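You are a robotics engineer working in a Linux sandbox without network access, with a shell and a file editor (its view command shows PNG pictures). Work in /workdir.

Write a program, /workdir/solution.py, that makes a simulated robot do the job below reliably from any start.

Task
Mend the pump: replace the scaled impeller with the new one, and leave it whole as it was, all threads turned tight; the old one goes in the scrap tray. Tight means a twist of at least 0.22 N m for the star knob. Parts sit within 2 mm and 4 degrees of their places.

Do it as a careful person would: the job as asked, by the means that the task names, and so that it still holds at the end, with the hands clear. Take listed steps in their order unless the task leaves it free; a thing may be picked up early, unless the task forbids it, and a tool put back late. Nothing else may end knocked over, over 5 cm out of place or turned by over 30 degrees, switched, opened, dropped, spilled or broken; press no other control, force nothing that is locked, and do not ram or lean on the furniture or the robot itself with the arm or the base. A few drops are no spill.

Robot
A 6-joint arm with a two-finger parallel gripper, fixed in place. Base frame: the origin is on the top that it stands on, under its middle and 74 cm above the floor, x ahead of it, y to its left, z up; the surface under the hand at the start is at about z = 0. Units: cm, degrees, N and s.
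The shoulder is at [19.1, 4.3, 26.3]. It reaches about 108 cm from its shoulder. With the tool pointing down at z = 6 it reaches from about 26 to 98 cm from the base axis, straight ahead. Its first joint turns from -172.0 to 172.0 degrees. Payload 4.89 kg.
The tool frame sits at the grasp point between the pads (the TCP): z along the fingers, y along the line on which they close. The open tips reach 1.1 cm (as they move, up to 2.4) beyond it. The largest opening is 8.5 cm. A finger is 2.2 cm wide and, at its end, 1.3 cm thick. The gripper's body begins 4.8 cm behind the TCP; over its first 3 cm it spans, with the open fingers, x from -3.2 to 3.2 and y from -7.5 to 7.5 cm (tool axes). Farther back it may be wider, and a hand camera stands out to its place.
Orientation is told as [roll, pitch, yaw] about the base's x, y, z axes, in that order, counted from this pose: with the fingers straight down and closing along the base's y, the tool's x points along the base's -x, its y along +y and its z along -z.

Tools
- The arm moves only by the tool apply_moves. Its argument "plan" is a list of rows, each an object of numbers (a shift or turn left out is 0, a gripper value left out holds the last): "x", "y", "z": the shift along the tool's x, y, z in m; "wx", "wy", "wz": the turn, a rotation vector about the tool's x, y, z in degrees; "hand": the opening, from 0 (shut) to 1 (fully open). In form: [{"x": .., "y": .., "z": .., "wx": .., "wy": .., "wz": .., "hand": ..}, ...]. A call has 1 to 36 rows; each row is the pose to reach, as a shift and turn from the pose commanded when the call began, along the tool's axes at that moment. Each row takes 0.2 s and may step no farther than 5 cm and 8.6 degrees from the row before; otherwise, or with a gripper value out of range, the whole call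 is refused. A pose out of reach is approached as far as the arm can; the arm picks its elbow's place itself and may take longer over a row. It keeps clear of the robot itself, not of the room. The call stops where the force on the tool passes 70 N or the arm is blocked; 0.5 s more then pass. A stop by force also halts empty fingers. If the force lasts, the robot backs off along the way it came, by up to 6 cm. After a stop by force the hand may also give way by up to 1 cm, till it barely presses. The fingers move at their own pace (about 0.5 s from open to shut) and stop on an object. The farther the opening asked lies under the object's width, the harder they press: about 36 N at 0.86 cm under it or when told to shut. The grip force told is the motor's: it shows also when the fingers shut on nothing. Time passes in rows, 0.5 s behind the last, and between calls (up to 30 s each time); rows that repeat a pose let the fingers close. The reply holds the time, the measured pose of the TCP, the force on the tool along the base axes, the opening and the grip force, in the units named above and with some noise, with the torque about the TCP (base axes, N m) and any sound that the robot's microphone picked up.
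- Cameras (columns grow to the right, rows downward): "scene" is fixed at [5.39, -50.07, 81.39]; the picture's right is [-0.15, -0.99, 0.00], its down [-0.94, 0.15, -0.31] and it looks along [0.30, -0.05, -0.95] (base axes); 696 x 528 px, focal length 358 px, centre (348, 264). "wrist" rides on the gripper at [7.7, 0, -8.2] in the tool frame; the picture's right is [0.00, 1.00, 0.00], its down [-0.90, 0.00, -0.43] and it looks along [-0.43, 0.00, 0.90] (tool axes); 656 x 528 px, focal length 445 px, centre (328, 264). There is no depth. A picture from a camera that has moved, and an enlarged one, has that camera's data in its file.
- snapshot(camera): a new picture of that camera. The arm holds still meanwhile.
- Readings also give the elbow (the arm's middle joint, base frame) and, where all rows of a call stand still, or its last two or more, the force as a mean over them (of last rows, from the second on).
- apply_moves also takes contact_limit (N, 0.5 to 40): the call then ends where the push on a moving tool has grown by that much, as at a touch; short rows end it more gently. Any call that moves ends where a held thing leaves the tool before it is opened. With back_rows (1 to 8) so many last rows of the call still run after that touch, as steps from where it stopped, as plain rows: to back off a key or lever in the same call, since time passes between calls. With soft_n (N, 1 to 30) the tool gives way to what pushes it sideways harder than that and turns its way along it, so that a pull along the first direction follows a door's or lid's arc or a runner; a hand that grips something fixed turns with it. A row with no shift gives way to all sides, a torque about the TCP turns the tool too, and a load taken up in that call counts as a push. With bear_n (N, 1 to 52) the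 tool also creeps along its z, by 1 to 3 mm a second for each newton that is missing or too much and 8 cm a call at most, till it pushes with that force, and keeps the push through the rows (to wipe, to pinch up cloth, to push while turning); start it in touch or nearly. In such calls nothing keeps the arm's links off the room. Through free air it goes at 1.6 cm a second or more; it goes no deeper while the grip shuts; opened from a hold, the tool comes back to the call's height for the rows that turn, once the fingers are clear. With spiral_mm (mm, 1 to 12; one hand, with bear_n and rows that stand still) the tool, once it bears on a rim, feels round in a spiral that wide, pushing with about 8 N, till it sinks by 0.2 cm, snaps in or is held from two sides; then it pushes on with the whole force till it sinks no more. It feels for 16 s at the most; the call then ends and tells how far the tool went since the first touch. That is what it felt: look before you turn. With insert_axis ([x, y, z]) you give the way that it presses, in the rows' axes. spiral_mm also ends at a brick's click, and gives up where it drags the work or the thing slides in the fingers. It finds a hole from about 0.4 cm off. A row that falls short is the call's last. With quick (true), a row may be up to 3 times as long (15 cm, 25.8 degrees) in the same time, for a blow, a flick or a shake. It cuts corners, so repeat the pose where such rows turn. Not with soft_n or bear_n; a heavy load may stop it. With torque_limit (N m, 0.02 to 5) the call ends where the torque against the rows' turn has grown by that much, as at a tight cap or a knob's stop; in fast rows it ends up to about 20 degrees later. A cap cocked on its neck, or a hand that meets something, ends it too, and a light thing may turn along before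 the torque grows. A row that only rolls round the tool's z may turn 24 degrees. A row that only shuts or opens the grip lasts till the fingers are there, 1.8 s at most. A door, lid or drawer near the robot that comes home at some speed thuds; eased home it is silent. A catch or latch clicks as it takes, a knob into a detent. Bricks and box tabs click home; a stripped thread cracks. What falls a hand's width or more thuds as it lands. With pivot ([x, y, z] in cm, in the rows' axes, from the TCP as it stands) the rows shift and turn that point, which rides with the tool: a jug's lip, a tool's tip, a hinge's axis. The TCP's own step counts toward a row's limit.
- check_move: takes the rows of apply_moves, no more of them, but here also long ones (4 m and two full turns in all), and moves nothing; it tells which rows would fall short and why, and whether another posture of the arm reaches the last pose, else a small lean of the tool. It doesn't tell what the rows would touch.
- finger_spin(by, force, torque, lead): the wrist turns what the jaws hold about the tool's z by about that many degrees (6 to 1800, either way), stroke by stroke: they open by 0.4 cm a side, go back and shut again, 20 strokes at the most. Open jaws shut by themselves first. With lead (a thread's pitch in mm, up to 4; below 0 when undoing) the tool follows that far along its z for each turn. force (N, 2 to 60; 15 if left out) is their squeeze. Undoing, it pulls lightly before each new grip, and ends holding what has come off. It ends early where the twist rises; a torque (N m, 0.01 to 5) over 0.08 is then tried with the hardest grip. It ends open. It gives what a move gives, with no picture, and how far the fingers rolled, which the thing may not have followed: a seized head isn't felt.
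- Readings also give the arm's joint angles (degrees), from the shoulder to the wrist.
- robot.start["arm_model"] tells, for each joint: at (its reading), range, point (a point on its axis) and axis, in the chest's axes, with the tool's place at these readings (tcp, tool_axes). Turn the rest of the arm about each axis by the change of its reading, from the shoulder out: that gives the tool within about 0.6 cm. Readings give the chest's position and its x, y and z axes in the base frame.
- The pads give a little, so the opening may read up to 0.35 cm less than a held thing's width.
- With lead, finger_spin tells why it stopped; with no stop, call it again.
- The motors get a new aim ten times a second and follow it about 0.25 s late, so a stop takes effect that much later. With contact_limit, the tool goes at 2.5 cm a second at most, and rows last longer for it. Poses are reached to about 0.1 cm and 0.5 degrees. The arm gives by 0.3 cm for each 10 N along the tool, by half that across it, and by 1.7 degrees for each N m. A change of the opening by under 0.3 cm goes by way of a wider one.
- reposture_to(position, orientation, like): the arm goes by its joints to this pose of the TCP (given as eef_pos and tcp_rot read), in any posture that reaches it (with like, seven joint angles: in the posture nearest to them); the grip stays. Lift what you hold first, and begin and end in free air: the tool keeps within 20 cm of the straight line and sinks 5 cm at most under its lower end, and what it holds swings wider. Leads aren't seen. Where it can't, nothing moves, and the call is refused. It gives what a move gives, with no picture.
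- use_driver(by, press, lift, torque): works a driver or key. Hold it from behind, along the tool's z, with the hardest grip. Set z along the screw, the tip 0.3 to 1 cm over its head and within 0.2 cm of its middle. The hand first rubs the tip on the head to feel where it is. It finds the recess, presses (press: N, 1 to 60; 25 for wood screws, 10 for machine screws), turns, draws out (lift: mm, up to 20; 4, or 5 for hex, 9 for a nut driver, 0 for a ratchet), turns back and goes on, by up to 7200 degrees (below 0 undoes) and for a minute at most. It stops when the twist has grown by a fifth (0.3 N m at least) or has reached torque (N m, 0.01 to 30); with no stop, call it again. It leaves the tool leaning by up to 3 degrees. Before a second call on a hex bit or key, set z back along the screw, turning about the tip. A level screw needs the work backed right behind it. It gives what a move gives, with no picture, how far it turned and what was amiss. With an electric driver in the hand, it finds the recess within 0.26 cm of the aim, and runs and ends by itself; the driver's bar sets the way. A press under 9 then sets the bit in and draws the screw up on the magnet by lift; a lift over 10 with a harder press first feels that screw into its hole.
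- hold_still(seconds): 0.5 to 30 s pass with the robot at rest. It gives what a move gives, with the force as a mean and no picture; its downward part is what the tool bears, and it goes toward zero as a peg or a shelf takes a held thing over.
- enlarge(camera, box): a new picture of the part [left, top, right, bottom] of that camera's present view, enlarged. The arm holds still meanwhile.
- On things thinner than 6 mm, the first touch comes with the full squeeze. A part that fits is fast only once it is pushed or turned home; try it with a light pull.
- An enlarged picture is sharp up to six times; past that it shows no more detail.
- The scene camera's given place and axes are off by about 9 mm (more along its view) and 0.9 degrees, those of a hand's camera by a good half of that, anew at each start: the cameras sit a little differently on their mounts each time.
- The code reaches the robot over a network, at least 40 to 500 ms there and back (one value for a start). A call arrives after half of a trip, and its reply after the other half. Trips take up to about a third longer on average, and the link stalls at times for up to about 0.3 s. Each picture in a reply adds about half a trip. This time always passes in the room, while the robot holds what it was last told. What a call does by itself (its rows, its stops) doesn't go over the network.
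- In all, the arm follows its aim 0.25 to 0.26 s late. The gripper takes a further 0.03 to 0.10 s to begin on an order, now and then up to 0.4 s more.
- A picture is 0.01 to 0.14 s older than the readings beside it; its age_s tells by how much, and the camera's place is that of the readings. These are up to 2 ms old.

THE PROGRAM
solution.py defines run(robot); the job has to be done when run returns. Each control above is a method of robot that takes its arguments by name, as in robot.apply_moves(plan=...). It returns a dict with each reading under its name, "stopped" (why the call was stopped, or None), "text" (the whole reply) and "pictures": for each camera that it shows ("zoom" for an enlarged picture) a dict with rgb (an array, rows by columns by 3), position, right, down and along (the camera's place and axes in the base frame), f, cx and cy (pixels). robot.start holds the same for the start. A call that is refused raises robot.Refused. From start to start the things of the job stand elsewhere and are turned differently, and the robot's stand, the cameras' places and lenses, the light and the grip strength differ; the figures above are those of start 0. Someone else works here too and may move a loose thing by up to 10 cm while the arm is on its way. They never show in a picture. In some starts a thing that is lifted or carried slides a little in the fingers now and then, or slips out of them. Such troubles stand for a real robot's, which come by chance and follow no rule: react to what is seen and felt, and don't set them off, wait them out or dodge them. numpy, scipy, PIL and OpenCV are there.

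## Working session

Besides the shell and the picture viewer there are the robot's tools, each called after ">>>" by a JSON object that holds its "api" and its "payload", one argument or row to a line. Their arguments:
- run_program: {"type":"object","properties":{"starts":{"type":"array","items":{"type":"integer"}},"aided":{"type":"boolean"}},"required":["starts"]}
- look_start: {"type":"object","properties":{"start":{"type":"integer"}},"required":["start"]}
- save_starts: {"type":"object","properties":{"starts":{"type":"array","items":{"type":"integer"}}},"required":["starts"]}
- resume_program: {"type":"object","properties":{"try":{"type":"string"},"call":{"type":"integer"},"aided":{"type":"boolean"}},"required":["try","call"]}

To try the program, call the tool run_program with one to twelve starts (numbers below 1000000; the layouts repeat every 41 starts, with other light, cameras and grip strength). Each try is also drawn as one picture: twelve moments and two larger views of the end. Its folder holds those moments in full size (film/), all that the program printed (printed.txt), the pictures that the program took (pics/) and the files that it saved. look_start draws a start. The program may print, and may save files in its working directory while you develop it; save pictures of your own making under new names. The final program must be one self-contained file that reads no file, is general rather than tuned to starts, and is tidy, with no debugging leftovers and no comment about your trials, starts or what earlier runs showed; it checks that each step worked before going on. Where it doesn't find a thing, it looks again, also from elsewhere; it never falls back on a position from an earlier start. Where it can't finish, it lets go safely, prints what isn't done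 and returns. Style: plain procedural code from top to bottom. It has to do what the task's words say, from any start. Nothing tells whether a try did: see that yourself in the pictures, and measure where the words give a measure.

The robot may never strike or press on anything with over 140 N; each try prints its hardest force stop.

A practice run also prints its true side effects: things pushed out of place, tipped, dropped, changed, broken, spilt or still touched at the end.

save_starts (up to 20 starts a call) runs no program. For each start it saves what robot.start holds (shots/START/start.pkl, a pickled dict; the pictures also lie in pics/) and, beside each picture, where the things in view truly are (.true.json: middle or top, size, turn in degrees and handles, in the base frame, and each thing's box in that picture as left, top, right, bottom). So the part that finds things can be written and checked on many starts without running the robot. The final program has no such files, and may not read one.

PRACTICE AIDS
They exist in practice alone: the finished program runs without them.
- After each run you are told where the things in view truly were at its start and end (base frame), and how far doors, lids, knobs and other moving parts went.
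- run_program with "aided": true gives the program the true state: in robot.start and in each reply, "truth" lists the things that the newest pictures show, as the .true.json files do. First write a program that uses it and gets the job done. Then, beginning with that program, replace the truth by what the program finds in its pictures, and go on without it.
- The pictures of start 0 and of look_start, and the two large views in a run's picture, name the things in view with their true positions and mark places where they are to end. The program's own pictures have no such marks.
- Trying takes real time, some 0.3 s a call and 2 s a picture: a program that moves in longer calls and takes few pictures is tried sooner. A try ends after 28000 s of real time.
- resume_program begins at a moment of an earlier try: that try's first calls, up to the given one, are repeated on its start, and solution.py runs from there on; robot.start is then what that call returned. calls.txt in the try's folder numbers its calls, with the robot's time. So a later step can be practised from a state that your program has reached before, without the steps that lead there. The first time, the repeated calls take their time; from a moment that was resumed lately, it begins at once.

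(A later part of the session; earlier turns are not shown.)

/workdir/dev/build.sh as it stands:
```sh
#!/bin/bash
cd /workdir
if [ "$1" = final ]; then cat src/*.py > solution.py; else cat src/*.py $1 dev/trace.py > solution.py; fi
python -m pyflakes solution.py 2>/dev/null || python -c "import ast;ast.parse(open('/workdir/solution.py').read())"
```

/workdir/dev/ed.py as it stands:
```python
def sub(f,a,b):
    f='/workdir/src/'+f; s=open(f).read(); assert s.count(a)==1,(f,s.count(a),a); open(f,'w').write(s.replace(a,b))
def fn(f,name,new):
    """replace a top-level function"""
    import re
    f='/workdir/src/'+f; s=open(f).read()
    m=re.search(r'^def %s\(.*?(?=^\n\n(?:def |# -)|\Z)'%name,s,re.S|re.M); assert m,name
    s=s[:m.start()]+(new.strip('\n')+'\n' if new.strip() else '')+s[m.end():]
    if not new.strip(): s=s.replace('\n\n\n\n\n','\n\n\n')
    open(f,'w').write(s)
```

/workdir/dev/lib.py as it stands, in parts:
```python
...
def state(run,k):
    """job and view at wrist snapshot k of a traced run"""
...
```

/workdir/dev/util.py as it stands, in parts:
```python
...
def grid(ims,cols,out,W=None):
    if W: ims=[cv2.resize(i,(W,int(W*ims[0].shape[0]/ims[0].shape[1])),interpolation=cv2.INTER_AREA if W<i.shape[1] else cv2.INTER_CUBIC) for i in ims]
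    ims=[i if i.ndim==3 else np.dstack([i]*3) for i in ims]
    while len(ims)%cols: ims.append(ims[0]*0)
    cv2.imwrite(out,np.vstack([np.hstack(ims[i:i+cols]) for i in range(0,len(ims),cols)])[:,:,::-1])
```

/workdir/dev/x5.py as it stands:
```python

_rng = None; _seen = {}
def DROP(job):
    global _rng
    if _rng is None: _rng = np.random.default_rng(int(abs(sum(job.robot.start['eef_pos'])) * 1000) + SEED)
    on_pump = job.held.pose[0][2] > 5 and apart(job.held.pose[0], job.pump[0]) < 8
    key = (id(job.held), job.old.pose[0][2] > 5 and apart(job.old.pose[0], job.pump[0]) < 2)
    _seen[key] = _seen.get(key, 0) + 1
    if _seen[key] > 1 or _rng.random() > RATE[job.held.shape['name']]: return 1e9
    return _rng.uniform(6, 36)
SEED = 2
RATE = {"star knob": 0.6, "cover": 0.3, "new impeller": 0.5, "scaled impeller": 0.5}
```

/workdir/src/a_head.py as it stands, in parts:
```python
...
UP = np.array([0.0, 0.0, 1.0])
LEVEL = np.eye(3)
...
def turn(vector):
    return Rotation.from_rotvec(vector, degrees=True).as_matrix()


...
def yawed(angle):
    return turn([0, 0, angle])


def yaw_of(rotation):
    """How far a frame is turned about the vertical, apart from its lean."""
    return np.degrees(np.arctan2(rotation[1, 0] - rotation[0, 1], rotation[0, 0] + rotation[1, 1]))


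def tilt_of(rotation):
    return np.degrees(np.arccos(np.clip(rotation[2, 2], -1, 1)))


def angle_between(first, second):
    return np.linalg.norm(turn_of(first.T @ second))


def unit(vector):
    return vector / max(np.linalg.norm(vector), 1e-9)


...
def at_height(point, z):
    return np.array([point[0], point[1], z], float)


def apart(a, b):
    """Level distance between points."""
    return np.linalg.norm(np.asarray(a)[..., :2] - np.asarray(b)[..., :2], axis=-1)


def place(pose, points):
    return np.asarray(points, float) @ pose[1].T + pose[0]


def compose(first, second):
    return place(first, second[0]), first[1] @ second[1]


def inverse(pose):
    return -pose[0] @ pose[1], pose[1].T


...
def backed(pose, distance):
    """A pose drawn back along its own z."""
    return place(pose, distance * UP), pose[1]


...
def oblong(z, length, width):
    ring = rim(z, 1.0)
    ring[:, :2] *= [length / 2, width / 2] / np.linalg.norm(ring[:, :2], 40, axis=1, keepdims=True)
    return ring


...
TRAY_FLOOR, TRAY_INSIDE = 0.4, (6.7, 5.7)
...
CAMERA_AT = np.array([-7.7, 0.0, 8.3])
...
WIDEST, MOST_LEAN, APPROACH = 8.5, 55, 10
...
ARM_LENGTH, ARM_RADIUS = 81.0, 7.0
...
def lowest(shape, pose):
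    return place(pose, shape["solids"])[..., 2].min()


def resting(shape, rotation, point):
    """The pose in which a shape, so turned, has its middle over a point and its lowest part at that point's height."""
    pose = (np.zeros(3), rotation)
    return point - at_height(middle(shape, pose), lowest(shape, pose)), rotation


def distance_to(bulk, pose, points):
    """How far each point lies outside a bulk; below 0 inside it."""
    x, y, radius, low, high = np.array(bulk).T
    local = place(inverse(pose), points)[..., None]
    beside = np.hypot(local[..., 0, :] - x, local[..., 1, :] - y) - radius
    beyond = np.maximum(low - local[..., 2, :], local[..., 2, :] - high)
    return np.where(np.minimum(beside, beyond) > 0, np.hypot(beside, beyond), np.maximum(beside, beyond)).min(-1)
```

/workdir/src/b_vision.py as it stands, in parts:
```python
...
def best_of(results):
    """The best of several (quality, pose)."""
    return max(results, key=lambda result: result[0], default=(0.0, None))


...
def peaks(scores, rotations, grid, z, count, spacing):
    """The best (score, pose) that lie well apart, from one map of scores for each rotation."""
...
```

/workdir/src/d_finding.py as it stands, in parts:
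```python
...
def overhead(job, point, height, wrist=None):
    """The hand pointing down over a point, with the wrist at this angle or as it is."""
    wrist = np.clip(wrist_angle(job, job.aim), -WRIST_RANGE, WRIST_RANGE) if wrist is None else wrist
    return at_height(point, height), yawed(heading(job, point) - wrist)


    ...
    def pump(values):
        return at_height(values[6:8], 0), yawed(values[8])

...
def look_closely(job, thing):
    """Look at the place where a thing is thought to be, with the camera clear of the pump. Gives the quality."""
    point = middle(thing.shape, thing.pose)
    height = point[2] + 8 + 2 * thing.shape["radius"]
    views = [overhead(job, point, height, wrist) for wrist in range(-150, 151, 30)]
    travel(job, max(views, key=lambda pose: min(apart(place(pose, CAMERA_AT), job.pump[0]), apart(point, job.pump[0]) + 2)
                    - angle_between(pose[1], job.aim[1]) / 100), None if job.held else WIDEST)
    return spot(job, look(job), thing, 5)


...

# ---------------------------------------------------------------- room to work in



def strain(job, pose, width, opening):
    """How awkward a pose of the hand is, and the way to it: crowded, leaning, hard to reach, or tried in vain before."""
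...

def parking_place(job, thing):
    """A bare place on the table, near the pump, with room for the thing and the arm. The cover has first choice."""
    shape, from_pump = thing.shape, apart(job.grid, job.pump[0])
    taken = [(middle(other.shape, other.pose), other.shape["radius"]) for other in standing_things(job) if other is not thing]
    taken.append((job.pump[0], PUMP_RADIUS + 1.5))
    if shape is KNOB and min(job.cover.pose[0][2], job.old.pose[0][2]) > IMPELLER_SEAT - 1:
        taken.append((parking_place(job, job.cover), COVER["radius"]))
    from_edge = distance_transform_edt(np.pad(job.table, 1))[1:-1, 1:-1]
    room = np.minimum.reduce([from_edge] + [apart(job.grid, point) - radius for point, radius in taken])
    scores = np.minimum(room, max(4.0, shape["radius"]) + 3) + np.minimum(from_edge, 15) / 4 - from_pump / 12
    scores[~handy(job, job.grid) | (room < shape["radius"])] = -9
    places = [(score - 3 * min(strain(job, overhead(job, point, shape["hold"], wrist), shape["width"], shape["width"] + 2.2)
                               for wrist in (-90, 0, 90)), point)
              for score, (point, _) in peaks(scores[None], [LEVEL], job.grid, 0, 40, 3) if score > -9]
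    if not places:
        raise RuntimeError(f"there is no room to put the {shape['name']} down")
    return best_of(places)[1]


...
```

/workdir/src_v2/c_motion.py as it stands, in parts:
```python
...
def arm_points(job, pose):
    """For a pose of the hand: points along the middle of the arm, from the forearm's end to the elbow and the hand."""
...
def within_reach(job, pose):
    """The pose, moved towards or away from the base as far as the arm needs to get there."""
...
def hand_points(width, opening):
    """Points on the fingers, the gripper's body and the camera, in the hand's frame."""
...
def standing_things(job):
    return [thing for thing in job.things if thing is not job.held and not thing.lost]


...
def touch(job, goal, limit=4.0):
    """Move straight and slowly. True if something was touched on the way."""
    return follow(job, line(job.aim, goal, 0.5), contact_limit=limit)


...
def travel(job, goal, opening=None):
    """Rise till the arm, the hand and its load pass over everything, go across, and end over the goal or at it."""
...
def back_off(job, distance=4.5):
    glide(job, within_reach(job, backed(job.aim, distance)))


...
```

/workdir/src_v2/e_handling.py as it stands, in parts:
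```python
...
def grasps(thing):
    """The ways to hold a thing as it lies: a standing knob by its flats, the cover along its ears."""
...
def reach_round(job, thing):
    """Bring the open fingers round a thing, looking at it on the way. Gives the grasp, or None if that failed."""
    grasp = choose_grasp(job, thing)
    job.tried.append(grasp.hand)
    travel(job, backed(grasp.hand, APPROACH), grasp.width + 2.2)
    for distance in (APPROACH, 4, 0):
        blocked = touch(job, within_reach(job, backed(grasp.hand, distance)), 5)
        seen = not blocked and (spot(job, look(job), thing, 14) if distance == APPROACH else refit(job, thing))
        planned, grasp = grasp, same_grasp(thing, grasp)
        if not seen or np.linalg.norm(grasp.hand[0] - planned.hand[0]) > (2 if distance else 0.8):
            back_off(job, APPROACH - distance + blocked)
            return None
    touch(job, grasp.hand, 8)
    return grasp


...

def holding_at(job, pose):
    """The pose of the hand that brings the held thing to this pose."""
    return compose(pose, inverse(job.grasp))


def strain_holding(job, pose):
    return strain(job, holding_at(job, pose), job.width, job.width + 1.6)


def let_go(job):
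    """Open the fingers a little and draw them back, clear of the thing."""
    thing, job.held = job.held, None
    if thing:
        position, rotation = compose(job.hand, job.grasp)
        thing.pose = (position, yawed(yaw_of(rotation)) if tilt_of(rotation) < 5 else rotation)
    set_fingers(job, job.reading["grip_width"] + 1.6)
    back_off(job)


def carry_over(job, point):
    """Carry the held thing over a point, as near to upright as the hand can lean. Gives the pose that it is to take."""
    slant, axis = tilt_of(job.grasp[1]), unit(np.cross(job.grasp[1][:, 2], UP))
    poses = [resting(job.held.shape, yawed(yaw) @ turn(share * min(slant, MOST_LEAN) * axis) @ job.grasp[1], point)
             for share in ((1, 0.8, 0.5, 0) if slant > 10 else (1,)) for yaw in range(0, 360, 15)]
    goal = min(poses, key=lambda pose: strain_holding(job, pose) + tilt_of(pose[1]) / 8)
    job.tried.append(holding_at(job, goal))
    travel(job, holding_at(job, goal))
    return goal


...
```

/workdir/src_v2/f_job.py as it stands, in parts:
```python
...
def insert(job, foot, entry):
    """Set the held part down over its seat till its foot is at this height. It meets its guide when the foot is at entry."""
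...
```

```bash
cd /workdir; dev/E 020_start31 140 | head -40; cat dev/util.py; cat dev/show.py
```

```text
== 020_start31
64: INJECT star knob row 15 of 18
     TRUE star knob [83.7, 20.2] y-87.0 t0 z0.0
71: !unscrew RuntimeError('the star knob has slipped out of the fingers')
     TRUE star knob [61.6, 30.5] y21.0 t0 z12.3
116: INJECT star knob row 5 of 18
     TRUE star knob [51.4, 15.8] y-7.0 t180 z0.0
123: !unscrew RuntimeError('the star knob has slipped out of the fingers')
     TRUE star knob [51.5, 15.9] y-6.0 t180 z0.0
      5 404: !unscrew RuntimeError('the star knob could not be put aside')
import numpy as np, cv2, json, glob, pickle, re, os
def load(path):
    path=path.replace('.png','')
    p=json.load(open(path+'.json'))
    for k in ('position','right','down','along'): p[k]=np.array(p[k],float)
    p['rgb']=cv2.imread(path+'.png')[:,:,::-1].copy(); return p
def start_truth(s):
    return json.load(open(f'/workdir/shots/{s%41}/pics/000_scene.true.json'))['things']
def grid(ims,cols,out,W=None):
    if W: ims=[cv2.resize(i,(W,int(W*ims[0].shape[0]/ims[0].shape[1])),interpolation=cv2.INTER_AREA if W<i.shape[1] else cv2.INTER_CUBIC) for i in ims]
    ims=[i if i.ndim==3 else np.dstack([i]*3) for i in ims]
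    while len(ims)%cols: ims.append(ims[0]*0)
    cv2.imwrite(out,np.vstack([np.hstack(ims[i:i+cols]) for i in range(0,len(ims),cols)])[:,:,::-1])
import sys; sys.path.insert(0,'/workdir/dev')
from lib import *
ims=[]
for a in sys.argv[2:]:
    run,ks=a.split(':')
    for k in ks.split(','):
        job,view=state(run,int(k)); im=view['picture']['rgb'].copy(); cv2.putText(im,f'{run[4:]} w{k}',(5,20),0,0.7,(255,255,0),2); ims.append(im)
grid(ims,int(sys.argv[1]),'/tmp/m.png',W=min(656,1920//int(sys.argv[1])))
```

```bash
cd /workdir; sed -n 130,146p runs/020_start91/log.txt | cut -c1-220; cat > /tmp/a.py <<'E'
import sys; sys.path.insert(0,'/workdir/dev')
from lib import *
import re
L=open('/workdir/runs/020_start91/log.txt').read().split('\n')
k=[int(re.search(r'w(\d+)$',l).group(1)) for l in L[144:154] if re.search(r' w\d+$',l)][0]
print(k)
job,view=state('020_start91',k)
th=[t for t in job.knobs if tilt_of(t.pose[1])>20][0]
print(th.pose[0],tilt_of(th.pose[1]), job.fixtures[-1][1][0], yaw_of(job.fixtures[-1][1][1]))
job.tried=[]
res=[]
for g in grasps(th):
    s=strain(job,g.hand,g.width,g.width+2.2)
    hull=hand_points(g.width,g.width+2.2)
    pts=np.vstack([place(g.hand,hull),arm_points(job,g.hand)])
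    rad=ARM_RADIUS*(np.arange(len(pts))>=len(hull))
    bulks = job.fixtures + [(t.shape["bulk"], t.pose) for t in standing_things(job)]
    gs=[(pts[:,2]-rad)]+[distance_to(b,w,pts)-rad for b,w in bulks]
    res.append((s,g.slant,tilt_of(g.hand[1]),g.hand[0],[(round(float(x.min()),1),int(x.argmin())) for x in gs if x.min()<0.1],[i for i,x in enumerate(gs) if x.min()<0.1]))
for r in sorted(res,key=lambda r:r[0])[:25]: print('%.1f'%r[0],r[1],'%.0f'%r[2],r[3],r[4],r[5])
print(len(hull))
cv2.imwrite('/tmp/m.png',view['picture']['rgb'][:,:,::-1])
E
python /tmp/a.py
```

```text
      <spot star knob 5 -> 0.82 q0.00 pose=(57.47 7.62 0.83 y-40.8 t58.3@-41)
    <find star knob -> None q0.00 pose=(57.47 7.62 0.83 y-40.8 t58.3@-41)
    >put_aside star knob
      >take star knob
        <choose_grasp star knob -> G(59.03 7.16 3.12 y126.9 t32.0@74) w3.6 s75 
        #61 apply 9  t479 [60.5, 12.3, 22.33] [26.5, 18.5, 131.6] F [0.4, 0.0, -0.3] Tz 0.01 w 5.78 j7 -112.6 
        #62 apply 22 {'contact_limit': 5} t484 [60.56, 12.36, 11.63] [26.5, 18.4, 131.2] F [0.7, 0.5, 0.6] Tz -0.03 w 5.78 j7 -112.1 
        #63 snaps wrist w21
        <spot star knob 14 -> 0.83 q0.83 pose=(57.38 7.57 0.74 y-41.3 t58.5@-41)
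        #64 apply 13 {'contact_limit': 5} t488 [59.49, 9.08, 6.54] [26.5, 18.4, 131.1] F [0.0, 0.3, 0.1] Tz 0.01 w 5.78 j7 -115.3 
          #65 snaps wrist w22
        <refit star knob -> True q0.82 pose=(57.39 7.58 0.78 y-41.4 t58.5@-41)
        #66 apply 8 {'contact_limit': 5} t491 [59.15, 7.32, 3.56] [26.4, 18.4, 130.6] F [-0.2, -0.4, 2.4] Tz 0.04 w 5.78 j7 -116.6 stopped in row 8: the force on the tool changed by as much as was asked; the commanded po
        #67 apply 3  t492 [60.86, 12.96, 12.68] [26.5, 18.5, 130.7] F [-0.2, 0.5, -0.5] Tz -0.01 w 5.78 j7 -111.1 
        <choose_grasp star knob -> G(58.96 7.10 3.06 y126.3 t31.9@73) w3.6 s75 
        #68 apply 5  t494 [60.49, 12.19, 22.34] [27.1, 18.3, 130.9] F [-0.1, 0.3, -0.3] Tz 0.0 w 5.78 j7 -111.8 
        #69 apply 22 {'contact_limit': 5} t500 [60.51, 12.17, 11.49] [27.1, 18.3, 131.0] F [-0.7, -0.3, -0.1] Tz 0.04 w 5.78 j7 -111.8 
23
[57.39  7.58  0.78] 58.52043988468845 [36.09  2.57  0.  ] -174.00000000000003
13.7 75 32 [58.96  7.1   3.06] [(-1.0, 36), (-0.3, 8)] [0, 3]
19.9 90 42 [58.72  7.33  2.91] [(-1.1, 36), (-0.2, 24), (-0.7, 113)] [0, 3, 6]
21.6 60 26 [59.17  6.81  3.14] [(-0.8, 36), (-2.3, 108)] [0, 3]
39.6 45 27 [59.36  6.5   3.13] [(-0.9, 4), (-4.4, 108)] [0, 3]
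39.6 90 31 [58.19  6.87  3.07] [(-4.3, 108)] [3]
47.7 75 16 [58.44  6.65  3.22] [(-5.4, 108)] [3]
48.1 -15 46 [59.6   5.87  2.85] [(-1.2, 44), (-3.2, 100)] [0, 3]
48.8 15 46 [59.6   5.87  2.85] [(-1.2, 4), (-3.2, 100)] [0, 3]
55.0 45 48 [59.74  6.64  2.82] [(-1.9, 36)] [0]
58.9 60 51 [59.64  6.99  2.76] [(-2.0, 36)] [0]
59.6 30 35 [59.51  6.18  3.03] [(-1.1, 4), (-4.1, 108)] [0, 3]
59.7 -30 35 [59.51  6.18  3.03] [(-1.1, 44), (-4.1, 108)] [0, 3]
59.7 30 48 [59.77  6.28  2.81] [(-1.9, 4), (-0.5, 100)] [0, 3]
59.9 -30 48 [59.77  6.28  2.81] [(-1.9, 44), (-0.5, 100)] [0, 3]
60.5 105 46 [57.97  7.06  2.84] [(-2.0, 113), (-4.3, 108), (-1.9, 114), (0.0, 86)] [1, 3, 6, 7]
63.3 60 1 [58.71  6.41  3.28] [(-6.2, 108)] [3]
73.4 45 14 [58.98  6.17  3.24] [(-4.7, 108)] [3]
73.4 15 52 [59.74  5.92  2.74] [(-2.1, 4), (-2.3, 100)] [0, 3]
73.6 -15 52 [59.74  5.92  2.74] [(-2.1, 44), (-2.3, 100)] [0, 3]
84.4 -30 29 [59.24  5.95  3.11] [(-4.8, 99)] [3]
84.7 30 29 [59.24  5.95  3.11] [(-4.8, 99)] [3]
85.6 -15 44 [59.46  5.75  2.89] [(-4.7, 109)] [3]
86.0 15 44 [59.46  5.75  2.89] [(-4.7, 109)] [3]
87.2 105 55 [58.49  7.51  2.69] [(-1.2, 36), (-2.6, 85), (-0.4, 24), (-4.2, 110), (-1.5, 110)] [0, 1, 3, 6, 7]
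109.1 -15 46 [59.36  5.6   2.85] [(-1.2, 36), (-6.1, 110)] [0, 3]
99
```

```bash
cd /workdir; cat > /tmp/e.py <<'E'
import sys; sys.path.insert(0,'/workdir/dev')
from ed import *
sub('d_finding.py','''room to work in



def strain''','''room to work in

def strain''')
sub('d_finding.py','''def parking_place(job, thing):''','''def holding_at(job, pose):
    """The pose of the hand that brings the held thing to this pose."""
    return compose(pose, inverse(job.grasp))


def strain_holding(job, pose):
    return strain(job, holding_at(job, pose), job.width, job.width + 1.6)


def placing(job, point, step=15):
    """The (ease, pose) in which the held thing is best put down at a point: as upright as the hand can lean."""
    slant, axis = tilt_of(job.grasp[1]), unit(np.cross(job.grasp[1][:, 2], UP))
    rotations = [yawed(yaw) @ turn(share * min(slant, MOST_LEAN) * axis) @ job.grasp[1]
                 for share in ((1, 0.8, 0.5, 0) if slant > 10 else (1,)) for yaw in range(0, 360, step)]
    poses = [resting(job.held.shape, rotation, point) for rotation in rotations]
    return best_of((-strain_holding(job, pose) - tilt_of(pose[1]) / 8, pose) for pose in poses)


def parking_place(job, thing):''')
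sub('d_finding.py','''    places = [(score - 3 * min(strain(job, overhead(job, point, shape["hold"], wrist), shape["width"], shape["width"] + 2.2)
                               for wrist in (-90, 0, 90)), point)
              for score, (point, _) in peaks(scores[None], [LEVEL], job.grid, 0, 40, 3) if score > -9]
    if not places:
''','''    places = []
    for score, (point, _) in peaks(scores[None], [LEVEL], job.grid, 0, 40, 3):
        if score > -9:
            from_above = [overhead(job, point, shape["hold"], wrist) for wrist in (-90, 0, 90)]
            score -= 3 * min(strain(job, pose, shape["width"], shape["width"] + 2.2) for pose in from_above)
            if thing is job.held and tilt_of(job.grasp[1]) > 20:
                score += 2 * placing(job, point, 45)[0]
            places.append((score, point))
    if not places:
''')
fn('e_handling.py','holding_at','')
fn('e_handling.py','strain_holding','')
fn('e_handling.py','carry_over','''
def carry_over(job, point):
    """Carry the held thing over a point. Gives the pose that it is to take there."""
    goal = placing(job, point)[1]
    job.tried.append(holding_at(job, goal))
    travel(job, holding_at(job, goal))
    return goal
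''')
sub('e_handling.py','''        blocked = touch(job, within_reach(job, backed(grasp.hand, distance)), 5)
''','''        goal = within_reach(job, backed(grasp.hand, distance))
        blocked = touch(job, goal, 5) and (distance > 0 or np.linalg.norm(job.hand[0] - goal[0]) > 0.8)
''')
sub('e_handling.py','''    touch(job, grasp.hand, 8)
    return grasp
''','''    if touch(job, grasp.hand, 5):
        back_off(job, 0.3)
    return grasp
''')
E
python /tmp/e.py; dev/build.sh final; grep -n "parking_place\|carry_over" runs/020_start31/log.txt | sed -n 1,12p | cut -c1-200; grep -h -B0 "contact_limit': 8" runs/01[5-9]*/log.txt runs/020*/log.txt | grep -c stopped;  grep -h "contact_limit': 8" runs/01[5-9]*/log.txt runs/020*/log.txt | wc -l
```

```text
62:          <parking_place cover -> [77.04, 30.6, 0.0] 
63:        <parking_place star knob -> [86.04, 18.6, 0.0] 
68:        !carry_over RuntimeError('the star knob has slipped out of the fingers')
114:          <parking_place cover -> [77.04, 31.6, 0.0] 
115:        <parking_place star knob -> [86.04, -1.4, 0.0] 
120:        !carry_over RuntimeError('the star knob has slipped out of the fingers')
159:          <parking_place cover -> [77.04, 31.6, 0.0] 
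160:        <parking_place star knob -> [86.04, -1.4, 0.0] 
165:        <carry_over [86.04, -1.4, 0.0] -> (86.69 -0.27 2.49 y30.3 t106.0@-120) 
211:          <parking_place cover -> [77.04, 31.6, 0.0] 
212:        <parking_place star knob -> [86.04, -1.4, 0.0] 
217:        <carry_over [86.04, -1.4, 0.0] -> (86.31 -0.78 3.17 y42.7 t150.1@-114) 
0
275
```

```bash
cd /workdir; cat > /tmp/a.py <<'E'
import sys,time; sys.path.insert(0,'/workdir/dev')
from lib import *
import re
L=open('/workdir/runs/020_start31/log.txt').read().split('\n')
for a in (159,211):
    k=[int(re.search(r'w(\d+)$',l).group(1)) for l in L[a:a+15] if re.search(r' w\d+$',l)][0]
    job,view=state('020_start31',k)
    job.tried=[]
    t=time.time(); p=parking_place(job,job.held); e,pose=placing(job,p)
    print(k,tilt_of(job.grasp[1]),p,e,tilt_of(pose[1]),time.time()-t, job.pump[0])
E
python /tmp/a.py
```

```text
25 133.4920810756607 [22.04 40.6   0.  ] -12.145861899037108 89.49208107566074 13.640790224075317 [55.04 30.6   0.  ]
33 177.63954899134924 [22.04 40.6   0.  ] -17.499713791601042 133.63954899134947 12.440791368484497 [55.04 30.6   0.  ]
```

```bash
cd /workdir; awk 'length>120{print FILENAME":"FNR": "length": "$0}' src/*.py
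```

```text
src/a_head.py:140: 124:     solids=np.array([[oblong(0, 12.8, 10.8), oblong(0.5, 13.8, 11.8)], [oblong(0.5, 13.8, 11.8), oblong(3.3, 13.8, 11.8)]]),
src/b_vision.py:223: 121:         found.append((score[row, column], (at_height(grid[row, column], z), rotations[scores[:, row, column].argmax()])))
src/c_motion.py:59: 121:     """How far the points of a hull on the hand, and those of the arm, stay from the table and from all that is on it."""
src/c_motion.py:115: 124:     fastest = max(max(np.linalg.norm(b[0] - a[0]) / 4.0, angle_between(a[1], b[1]) / 7.5) for a, b in zip(rough, rough[1:]))
src/c_motion.py:159: 123:         reached = np.argmin([np.linalg.norm(pose[0] - job.hand[0]) + angle_between(pose[1], job.hand[1]) for pose in path])
src/d_finding.py:185: 122:     travel(job, max(views, key=lambda pose: min(apart(place(pose, CAMERA_AT), job.pump[0]), apart(point, job.pump[0]) + 2)
src/d_finding.py:216: 121:     """How awkward a pose of the hand is, and the way to it: crowded, leaning, hard to reach, or tried in vain before."""
src/d_finding.py:249: 126:     taken = [(middle(other.shape, other.pose), other.shape["radius"]) for other in standing_things(job) if other is not thing]
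src/f_job.py:14: 128:     return not part.lost and abs(x) < TRAY_INSIDE[0] - 1 and abs(y) < TRAY_INSIDE[1] - 1 and lowest(part.shape, part.pose) < 1.2
src/f_job.py:101: 125:     """Set the held part down over its seat till its foot is at this height. It meets its guide when the foot is at entry."""
src/f_job.py:105: 126:         goal = min(((position, job.pump[1] @ yawed(angle)) for angle in (0, 180)), key=lambda pose: strain_holding(job, pose))
```

```bash
cd /workdir; cat > /tmp/e.py <<'E'
import sys; sys.path.insert(0,'/workdir/dev')
from ed import *
sub('a_head.py','''oblong(0.5, 13.8, 11.8)], [oblong(0.5''','''oblong(0.5, 13.8, 11.8)],
                     [oblong(0.5''')
sub('b_vision.py','''        found.append((score[row, column], (at_height(grid[row, column], z), rotations[scores[:, row, column].argmax()])))
''','''        pose = (at_height(grid[row, column], z), rotations[scores[:, row, column].argmax()])
        found.append((score[row, column], pose))
''')
sub('c_motion.py','"""How far the points of a hull on the hand, and those of the arm, stay from the table and from all that is on it."""','"""How far the points of a hull on the hand, and those of the arm, stay from the table and all that is on it."""')
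sub('c_motion.py','''angle_between(a[1], b[1]) / 7.5) for a, b in zip(rough, rough[1:]))''','''angle_between(a[1], b[1]) / 7.5)
                  for a, b in zip(rough, rough[1:]))''')
sub('c_motion.py','''        reached = np.argmin([np.linalg.norm(pose[0] - job.hand[0]) + angle_between(pose[1], job.hand[1]) for pose in path])
''','''        reached = np.argmin([np.linalg.norm(position - job.hand[0]) + angle_between(rotation, job.hand[1])
                             for position, rotation in path])
''')
sub('d_finding.py','''    views = [overhead(job, point, height, wrist) for wrist in range(-150, 151, 30)]
    travel(job, max(views, key=lambda pose: min(apart(place(pose, CAMERA_AT), job.pump[0]), apart(point, job.pump[0]) + 2)
                    - angle_between(pose[1], job.aim[1]) / 100), None if job.held else WIDEST)
''','''    poses = [overhead(job, point, height, wrist) for wrist in range(-150, 151, 30)]
    scores = [min(apart(place(pose, CAMERA_AT), job.pump[0]), apart(point, job.pump[0]) + 2)
              - angle_between(pose[1], job.aim[1]) / 100 for pose in poses]
    travel(job, poses[np.argmax(scores)], None if job.held else WIDEST)
''')
sub('d_finding.py','crowded, leaning, hard to reach, or tried in vain before."""','crowded, leaning, hard to reach, or tried in vain."""')
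sub('d_finding.py','''other.shape["radius"]) for other in standing_things(job) if other is not thing]
''','''other.shape["radius"])
             for other in standing_things(job) if other is not thing]
''')
sub('f_job.py','''    return not part.lost and abs(x) < TRAY_INSIDE[0] - 1 and abs(y) < TRAY_INSIDE[1] - 1 and lowest(part.shape, part.pose) < 1.2
''','''    inside = abs(x) < TRAY_INSIDE[0] - 1 and abs(y) < TRAY_INSIDE[1] - 1
    return inside and not part.lost and lowest(part.shape, part.pose) < 1.2
''')
sub('f_job.py','"""Set the held part down over its seat till its foot is at this height. It meets its guide when the foot is at entry."""','"""Lower the held part over its seat till its foot is at this height. The foot meets its guide at entry."""')
sub('f_job.py','''for angle in (0, 180)), key=lambda pose: strain_holding(job, pose))''','''for angle in (0, 180)),
                   key=lambda pose: strain_holding(job, pose))''')
E
python /tmp/e.py; awk 'length>120{print FILENAME":"FNR": "length": "$0}' src/*.py; dev/build.sh dev/x5.py
```

```text
(no output)
```

>>> {"api": "run_program", "payload": {
  "starts": [31,91,9,16,22,35],
  "aided": true
}}

```text
start 31: the program ran to its end; ended at 1291 s after 293 calls; force stops 0; side effects: none; picture: runs/021_start31/film.png
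truly, at the start (base frame, cm): new impeller middle [76.3, 13.1, 3.5], turned -48.0 degrees; pump cover middle [55.0, 30.5, 13.1], turned 180.0 degrees; star knob middle [61.6, 30.5, 13.3], turned 180.0 degrees; star knob middle [48.4, 30.5, 13.3], turned 180.0 degrees; pump scrap top [37.1, 34.4, 0.4], turned -168.0 degrees; scrap tray middle [37.1, 34.4, 1.8], turned -168.0 degrees; leaflet middle [43.3, 3.0, 13.3], turned 177.0 degrees
truly, at the end (base frame, cm): new impeller middle [55.0, 30.6, 9.4], turned 57.0 degrees; pump cover middle [55.0, 30.6, 13.1], turned 180.0 degrees; star knob middle [61.6, 30.5, 13.3], turned 58.0 degrees; star knob middle [48.4, 30.5, 13.3], turned 176.0 degrees; scaled impeller middle [37.1, 34.6, 3.9], turned -165.0 degrees; pump scrap top [37.1, 34.4, 0.4], turned -168.0 degrees; scrap tray middle [37.1, 34.4, 1.8], turned -168.0 degrees; leaflet middle [43.3, 3.0, 13.3], turned 177.0 degrees
The pump is mended.

start 91: the program ran to its end; ended at 1335 s after 312 calls; force stops 0; side effects: none; picture: runs/021_start91/film.png
truly, at the start (base frame, cm): new impeller middle [72.5, 7.7, 3.5], turned 144.0 degrees; pump cover middle [50.0, 20.5, 13.1], turned 180.0 degrees; star knob middle [56.6, 20.5, 13.3], turned 180.0 degrees; star knob middle [43.4, 20.5, 13.3], turned 180.0 degrees; scaled impeller middle [50.0, 20.5, 9.4], turned 180.0 degrees; pump scrap top [30.0, 23.1, 0.4], turned -147.0 degrees; scrap tray middle [30.0, 23.1, 1.8], turned -147.0 degrees; leaflet middle [38.5, -6.7, 13.3], turned -175.0 degrees
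truly, at the end (base frame, cm): pump cover middle [50.1, 20.5, 13.1], turned 0.0 degrees; star knob middle [56.6, 20.5, 13.3], turned 117.0 degrees; star knob middle [43.4, 20.5, 13.3], turned -5.0 degrees; scaled impeller middle [30.2, 23.2, 3.9], turned -157.0 degrees; pump scrap top [30.0, 23.1, 0.4], turned -147.0 degrees; scrap tray middle [30.0, 23.1, 1.8], turned -147.0 degrees; leaflet middle [38.5, -6.7, 13.3], turned -175.0 degrees
The pump is mended.

start 9: the program ran to its end; ended at 938 s after 254 calls; force stops 0; side effects: none; picture: runs/021_start9/film.png
truly, at the start (base frame, cm): new impeller middle [72.5, 7.7, 3.5], turned 144.0 degrees; pump cover middle [50.0, 20.5, 13.1], turned 180.0 degrees; star knob middle [56.6, 20.5, 13.3], turned 180.0 degrees; star knob middle [43.4, 20.5, 13.3], turned 180.0 degrees; pump scrap top [30.0, 23.1, 0.4], turned -147.0 degrees
truly, at the end (base frame, cm): new impeller middle [72.5, 7.7, 3.5], turned 144.0 degrees; pump cover middle [50.0, 20.5, 13.1], turned 180.0 degrees; star knob middle [56.6, 20.5, 13.3], turned 180.0 degrees; star knob middle [18.6, 9.5, 1.8], turned -124.0 degrees; scaled impeller middle [50.0, 20.5, 9.4], turned 180.0 degrees; pump scrap top [30.0, 23.1, 0.4], turned -147.0 degrees; leaflet middle [38.5, -6.7, 13.3], turned -175.0 degrees; scrap tray middle [30.0, 23.1, 1.8], turned -147.0 degrees
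Stopped, because the star knob could not be picked up. Not done: take off the first knob; take off the second knob; take off the cover; put the scaled impeller in the tray; fit the new impeller; put the cover back; tighten the first knob; tighten the second knob; see that all is in its place.

start 16: the program ran to its end; ended at 1074 s after 204 calls; force stops 0; side effects: none; picture: runs/021_start16/film.png
truly, at the start (base frame, cm): new impeller middle [28.2, -77.8, 3.5], turned -82.0 degrees; pump cover middle [25.5, -60.0, 13.1], turned 90.0 degrees; star knob middle [25.5, -66.6, 13.4], turned 90.0 degrees; star knob middle [25.5, -53.4, 13.4], turned 90.0 degrees; scaled impeller middle [25.5, -60.0, 9.4], turned 90.0 degrees; pump scrap top [14.6, -44.1, 0.4], turned 121.0 degrees
truly, at the end (base frame, cm): new impeller middle [25.4, -60.1, 9.4], turned -171.0 degrees; pump cover middle [25.5, -59.9, 13.1], turned 90.0 degrees; star knob middle [25.5, -66.6, 13.4], turned -35.0 degrees; star knob middle [25.5, -53.4, 13.4], turned -90.0 degrees; scaled impeller middle [14.2, -43.1, 3.9], turned 75.0 degrees; pump scrap top [14.6, -44.1, 0.4], turned 121.0 degrees; scrap tray middle [14.6, -44.1, 1.8], turned 121.0 degrees; leaflet middle [-13.7, -65.5, 13.3], turned 93.0 degrees
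The pump is mended.

start 22: the program ran to its end; ended at 1163 s after 249 calls; force stops 0; side effects: none; picture: runs/021_start22/film.png
truly, at the start (base frame, cm): new impeller middle [80.4, 13.6, 3.5], turned -143.0 degrees; pump cover middle [55.0, 25.5, 13.1], turned -180.0 degrees; star knob middle [61.6, 25.5, 13.3], turned -180.0 degrees; star knob middle [48.4, 25.5, 13.3], turned -180.0 degrees; pump scrap top [34.2, 25.8, 0.4], turned 169.0 degrees; leaflet middle [64.6, -13.2, 13.3], turned -172.0 degrees
truly, at the end (base frame, cm): pump cover middle [55.0, 25.6, 13.1], turned -180.0 degrees; star knob middle [61.6, 25.5, 13.3], turned -129.0 degrees; star knob middle [48.4, 25.5, 13.3], turned -9.0 degrees; scaled impeller middle [34.1, 25.8, 3.9], turned -165.0 degrees; pump scrap top [34.2, 25.8, 0.4], turned 169.0 degrees; scrap tray middle [34.2, 25.8, 1.8], turned 169.0 degrees
The pump is mended.

start 35: the program ran to its end; ended at 1120 s after 232 calls; force stops 0; side effects: none; picture: runs/021_start35/film.png
truly, at the start (base frame, cm): new impeller middle [64.1, 20.7, 3.5], turned -117.0 degrees; pump cover middle [45.0, 20.5, 13.1], turned 180.0 degrees; star knob middle [51.6, 20.5, 13.3], turned 180.0 degrees; star knob middle [38.4, 20.5, 13.3], turned 180.0 degrees; scaled impeller middle [45.0, 20.5, 9.4], turned 180.0 degrees; pump scrap top [26.0, 23.8, 0.4], turned -55.0 degrees
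truly, at the end (base frame, cm): pump cover middle [45.1, 20.5, 13.1], turned 180.0 degrees; star knob middle [51.6, 20.5, 13.3], turned -131.0 degrees; star knob middle [38.4, 20.5, 13.3], turned 176.0 degrees; scaled impeller middle [26.1, 24.0, 3.9], turned -165.0 degrees; pump scrap top [26.0, 23.8, 0.4], turned -55.0 degrees; scrap tray middle [26.0, 23.8, 1.8], turned -55.0 degrees
The pump is mended.
```

```bash
cd /workdir; dev/E 021 120 | head -90
```

```text
== 021_start16
200: INJECT scaled impeller row 4 of 21
     TRUE scaled impeller [14.2, -43.1] y75.0 t0 z0.4
205: !scrap RuntimeError('the scaled impeller has slipped out of the fingers')
     TRUE new impeller [28.2, -77.7] y-82.0 t0 z2.5
333: INJECT star knob row 8 of 9
     TRUE star knob [25.5, -66.6] y0.0 t0 z12.6
     TRUE star knob [25.5, -66.6] y30.0 t0 z12.3
== 021_start22
69: INJECT star knob row 2 of 3
     TRUE star knob [65.4, 39.7] y-3.0 t90 z0.0
76: !unscrew RuntimeError('the star knob has slipped out of the fingers')
     TRUE star knob [65.4, 39.8] y-92.0 t90 z0.0
293: INJECT new impeller row 3 of 25
     TRUE new impeller [80.5, 13.5] y-143.0 t0 z0.0
298: !fit_part RuntimeError('the new impeller has slipped out of the fingers')
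     TRUE new impeller [80.5, 13.4] y-143.0 t0 z2.4
423: INJECT star knob row 7 of 9
     TRUE star knob [48.4, 25.5] y30.0 t0 z12.6
     TRUE star knob [48.4, 25.5] y69.0 t0 z12.3
== 021_start31
63: INJECT star knob row 15 of 18
     TRUE star knob [83.9, 20.2] y151.0 t0 z0.0
70: !unscrew RuntimeError('the star knob has slipped out of the fingers')
     TRUE star knob [61.6, 30.5] y20.0 t0 z12.3
115: INJECT star knob row 5 of 19
     TRUE star knob [66.7, 27.2] y-173.0 t0 z0.0
122: !unscrew RuntimeError('the star knob has slipped out of the fingers')
     TRUE pump cover [55.1, 30.5] y180.0 t0 z10.6
207: INJECT scaled impeller row 7 of 20
     TRUE scaled impeller [37.1, 34.6] y-165.0 t0 z0.4
212: !scrap RuntimeError('the scaled impeller has slipped out of the fingers')
     TRUE new impeller [76.3, 13.1] y-48.0 t0 z2.5
516: INJECT star knob row 4 of 20
     TRUE star knob [85.2, 17.6] y180.0 t0 z0.0
523: !screw_on RuntimeError('the star knob has slipped out of the fingers')
     TRUE star knob [85.3, 17.6] y179.0 t1 z0.0
== 021_start35
202: INJECT scaled impeller row 0 of 21
     TRUE scaled impeller [26.1, 24.0] y-165.0 t0 z0.4
207: !scrap RuntimeError('the scaled impeller has slipped out of the fingers')
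     TRUE new impeller [64.1, 20.7] y-116.0 t0 z0.0
331: INJECT star knob row 24 of 26
     TRUE star knob [39.6, 20.6] y-149.0 t0 z12.0
336: !screw_on RuntimeError('the star knob has slipped out of the fingers')
     TRUE star knob [39.6, 20.7] y-149.0 t1 z12.0
446: INJECT star knob row 0 of 1
     TRUE star knob [51.6, 20.5] y-90.0 t0 z12.6
     TRUE star knob [51.6, 20.5] y-50.0 t0 z12.3
== 021_start9
63: INJECT star knob row 1 of 18
     TRUE star knob [18.6, 9.5] y-124.0 t90 z-0.8
70: !unscrew RuntimeError('the star knob has slipped out of the fingers')
      5 153: !unscrew RuntimeError('the star knob could not be picked up')
== 021_start91
62: INJECT star knob row 8 of 18
     TRUE star knob [57.5, 20.6] y176.0 t0 z14.7
69: !unscrew RuntimeError('the star knob has slipped out of the fingers')
     TRUE star knob [57.5, 20.6] y176.0 t1 z14.7
155: INJECT star knob row 2 of 13
     TRUE star knob [80.2, 25.0] y-169.0 t0 z0.0
162: !unscrew RuntimeError('the star knob has slipped out of the fingers')
     TRUE pump cover [50.1, 20.5] y180.0 t0 z10.6
205: INJECT cover row 13 of 19
     TRUE new impeller [72.5, 7.9] y142.0 t0 z0.0 ; pump cover [73.3, -1.9] y-103.0 t0 z0.0
211: !put_aside RuntimeError('the cover has slipped out of the fingers')
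     TRUE scaled impeller [50.0, 20.6] y179.0 t0 z8.3
245: INJECT scaled impeller row 3 of 12
     TRUE scaled impeller [50.0, 20.5] y-172.0 t0 z5.9
250: !scrap RuntimeError('the scaled impeller has slipped out of the fingers')
     TRUE scaled impeller [50.1, 20.5] y-172.0 t0 z8.5
375: INJECT cover row 8 of 28
376: SLIP
     TRUE pump cover [73.3, -1.9] y-102.0 t0 z0.0
380: !fit_part RuntimeError('the cover has slipped out of the fingers')
462: INJECT star knob row 11 of 24
     TRUE star knob [78.0, 14.3] y163.0 t90 z0.0
467: !screw_on RuntimeError('the star knob has slipped out of the fingers')
     TRUE star knob [78.0, 14.3] y-70.0 t90 z0.0
```

```bash
cd /workdir; sed -n 55,100p runs/021_start9/log.txt | cut -c1-210; ls runs/021_start9/pics | tail -3
```

```text
      TRUE star knob [43.5, 20.4] y-51.0 t2 z15.6
        #32 snaps wrist w11
      <check_grip -> True q0.67 grasp=(-0.06 -0.01 -2.91 y31.3 t0.0@97) part=(43.49 20.40 15.71 y-169.3 t0.7@126)
    <draw_up -> None 
    >put_aside star knob
      >park
          <parking_place cover -> [71.93, 22.47, 0.0] 
        <parking_place star knob -> [82.93, 12.47, 0.0] 
INJECT star knob row 1 of 18
          #33 apply 8  t308 [46.51, 20.55, 20.63] [0.3, 0.7, 157.0] F [-0.4, -0.6, -0.7] Tz 0.02 w 0.0 j7 -146.9 heard: thud
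      TRUE star knob [18.6, 9.5] y-124.0 t90 z-0.8
          #34 apply 1  t310 [46.52, 20.55, 20.63] [0.3, 0.7, 157.0] F [-1.0, -0.1, -0.1] Tz 0.0 w 4.58 j7 -146.9 
        !carry_over RuntimeError('the star knob has slipped out of the fingers')
      !park RuntimeError('the star knob has slipped out of the fingers')
    !put_aside RuntimeError('the star knob has slipped out of the fingers')
  !unscrew RuntimeError('the star knob has slipped out of the fingers')
  >unscrew star knob
    >find star knob
      #35 apply 6  t312 [46.51, 20.73, 31.95] [-0.1, -0.1, 156.5] F [-0.1, 0.3, 0.1] Tz -0.01 w 8.5 j7 -146.7 
      #36 snaps wrist w12
      <sightings 3 [[0.64 (57.01 18.84 16.58 y168.4 t95.9@136)] [0.52 (54.86 19.51 15.24 y64.4 t48.1@21)] [0.51 (57.23 19.19 15.44 y173.1 t62.9@138)]]
      #37 apply 5  t327 [56.11, 20.07, 28.32] [0.1, -0.3, 157.0] F [-0.1, 0.4, -0.4] Tz -0.03 w 8.5 j7 -149.7 
      #38 snaps wrist w13
        <sightings 0 []
      <spot star knob 5 -> 0.00 q0.00 pose=(57.01 18.84 16.58 y168.4 t95.9@136)
      #39 apply 17  t345 [46.72, 20.46, 39.96] [-0.1, 0.1, 99.7] F [-0.7, 1.0, -0.1] Tz 0.01 w 8.5 j7 -90.0 
      #40 snaps wrist w14
      <sightings 5 [[0.89 (19.71 8.74 1.77 y146.3 t90.1@146)] [0.84 (19.12 8.64 0.83 y123.9 t53.8@124)] [0.69 (18.16 10.97 0.86 y-53.2 t56.2@-85)]]
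      #41 apply 15  t353 [25.2, 14.51, 19.91] [0.0, 0.0, 123.3] F [-0.3, -0.8, -0.1] Tz -0.02 w 8.5 j7 -120.2 
      #42 snaps wrist w15
        <sightings 5 [[0.86 (19.65 8.68 1.72 y144.9 t89.3@145)] [0.66 (19.26 8.75 0.87 y165.1 t53.2@135)] [0.58 (16.85 9.04 1.75 y19.7 t88.4@20)]]
      <spot star knob 5 -> 0.86 q0.00 pose=(19.65 8.68 1.72 y144.9 t89.3@145)
    <find star knob -> None q0.00 pose=(19.65 8.68 1.72 y144.9 t89.3@145)
    >put_aside star knob
      >take star knob
        <choose_grasp star knob -> G(20.83 8.46 2.56 y-47.5 t52.9@-9) w1.9 s135 
        #43 apply 30  t362 [28.14, 8.76, 22.51] [-6.5, 42.3, -18.0] F [0.0, -0.9, -0.4] Tz -0.03 w 4.07 j7 5.4 
        #44 apply 11  t366 [28.7, 7.26, 22.52] [-39.4, 38.4, -61.3] F [-0.4, 1.1, 0.2] Tz 0.02 w 4.07 j7 36.2 
        #45 apply 28 {'contact_limit': 5} t372 [28.7, 7.21, 8.6] [-39.5, 38.5, -61.9] F [-0.5, -0.3, 0.3] Tz 0.0 w 4.07 j7 36.3 
        #46 snaps wrist w16
        <spot star knob 14 -> 0.88 q0.88 pose=(19.54 8.65 1.78 y146.2 t91.2@147)
        #47 apply 13 {'contact_limit': 5} t377 [23.77, 8.16, 5.12] [-38.5, 36.8, -59.4] F [0.7, 0.6, 0.3] Tz -0.01 w 4.07 j7 36.4 
          #48 snaps wrist w17
        <refit star knob -> True q0.87 pose=(19.58 8.67 1.78 y145.9 t90.7@146)
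        #49 apply 8 {'contact_limit': 5} t380 [21.74, 8.38, 3.54] [-38.4, 36.9, -59.9] F [1.4, -0.4, 1.7] Tz -0.01 w 4.07 j7 36.2 stopped in row 7: the force on the tool changed by as much as was asked; the com
        #50 apply 3  t382 [30.14, 7.57, 10.47] [-38.7, 37.0, -60.0] F [0.2, 0.2, -0.5] Tz 0.0 w 4.07 j7 37.1 
279_wrist.png
281_wrist.json
281_wrist.png
```

View /workdir/runs/021_start9/film.png

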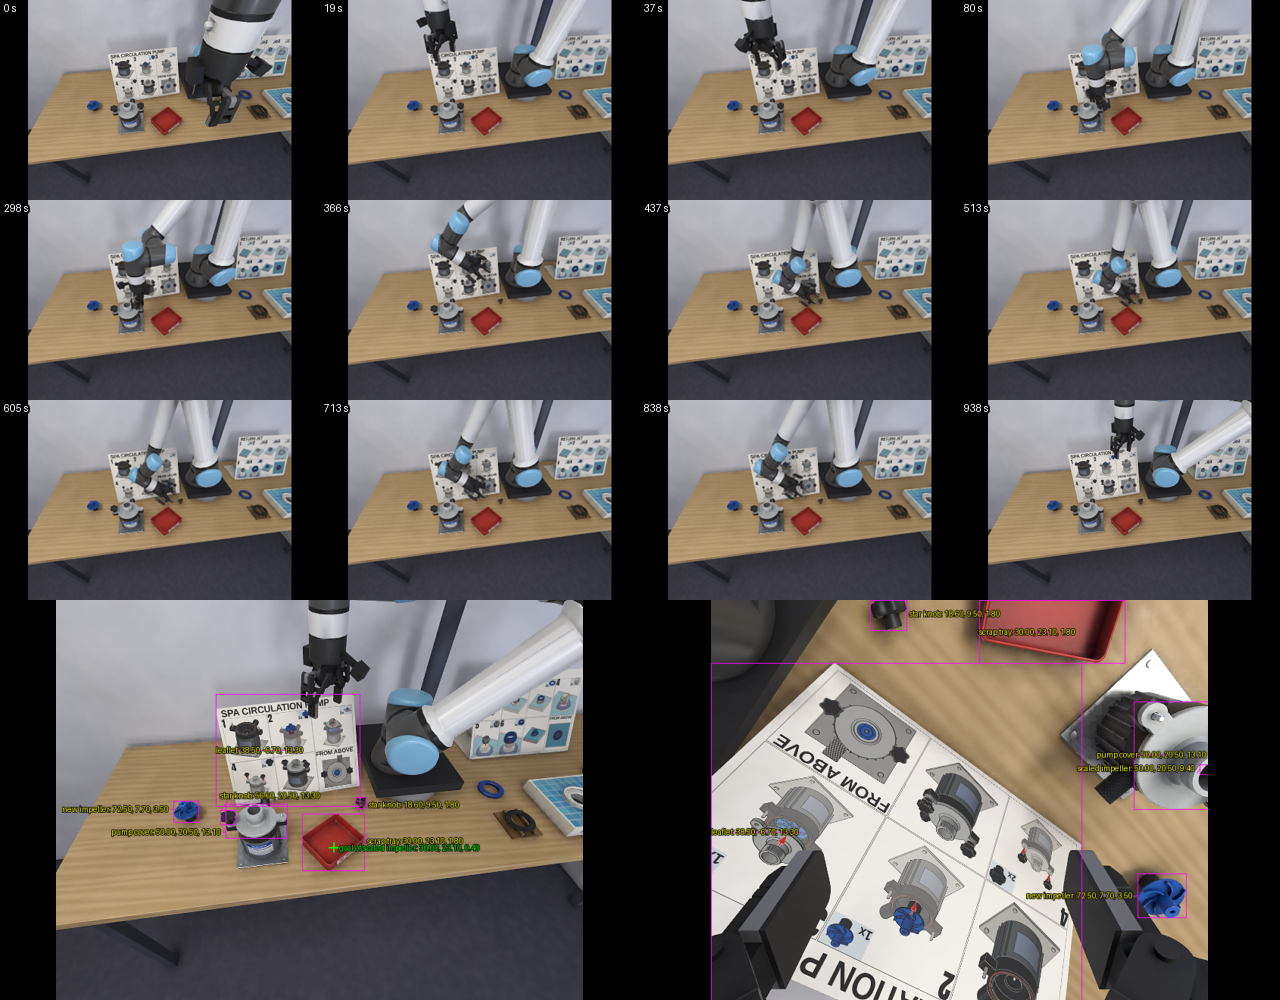

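```bash
cd /workdir; dev/build.sh; grep -c "def DROP" solution.py
```

```text
0
```

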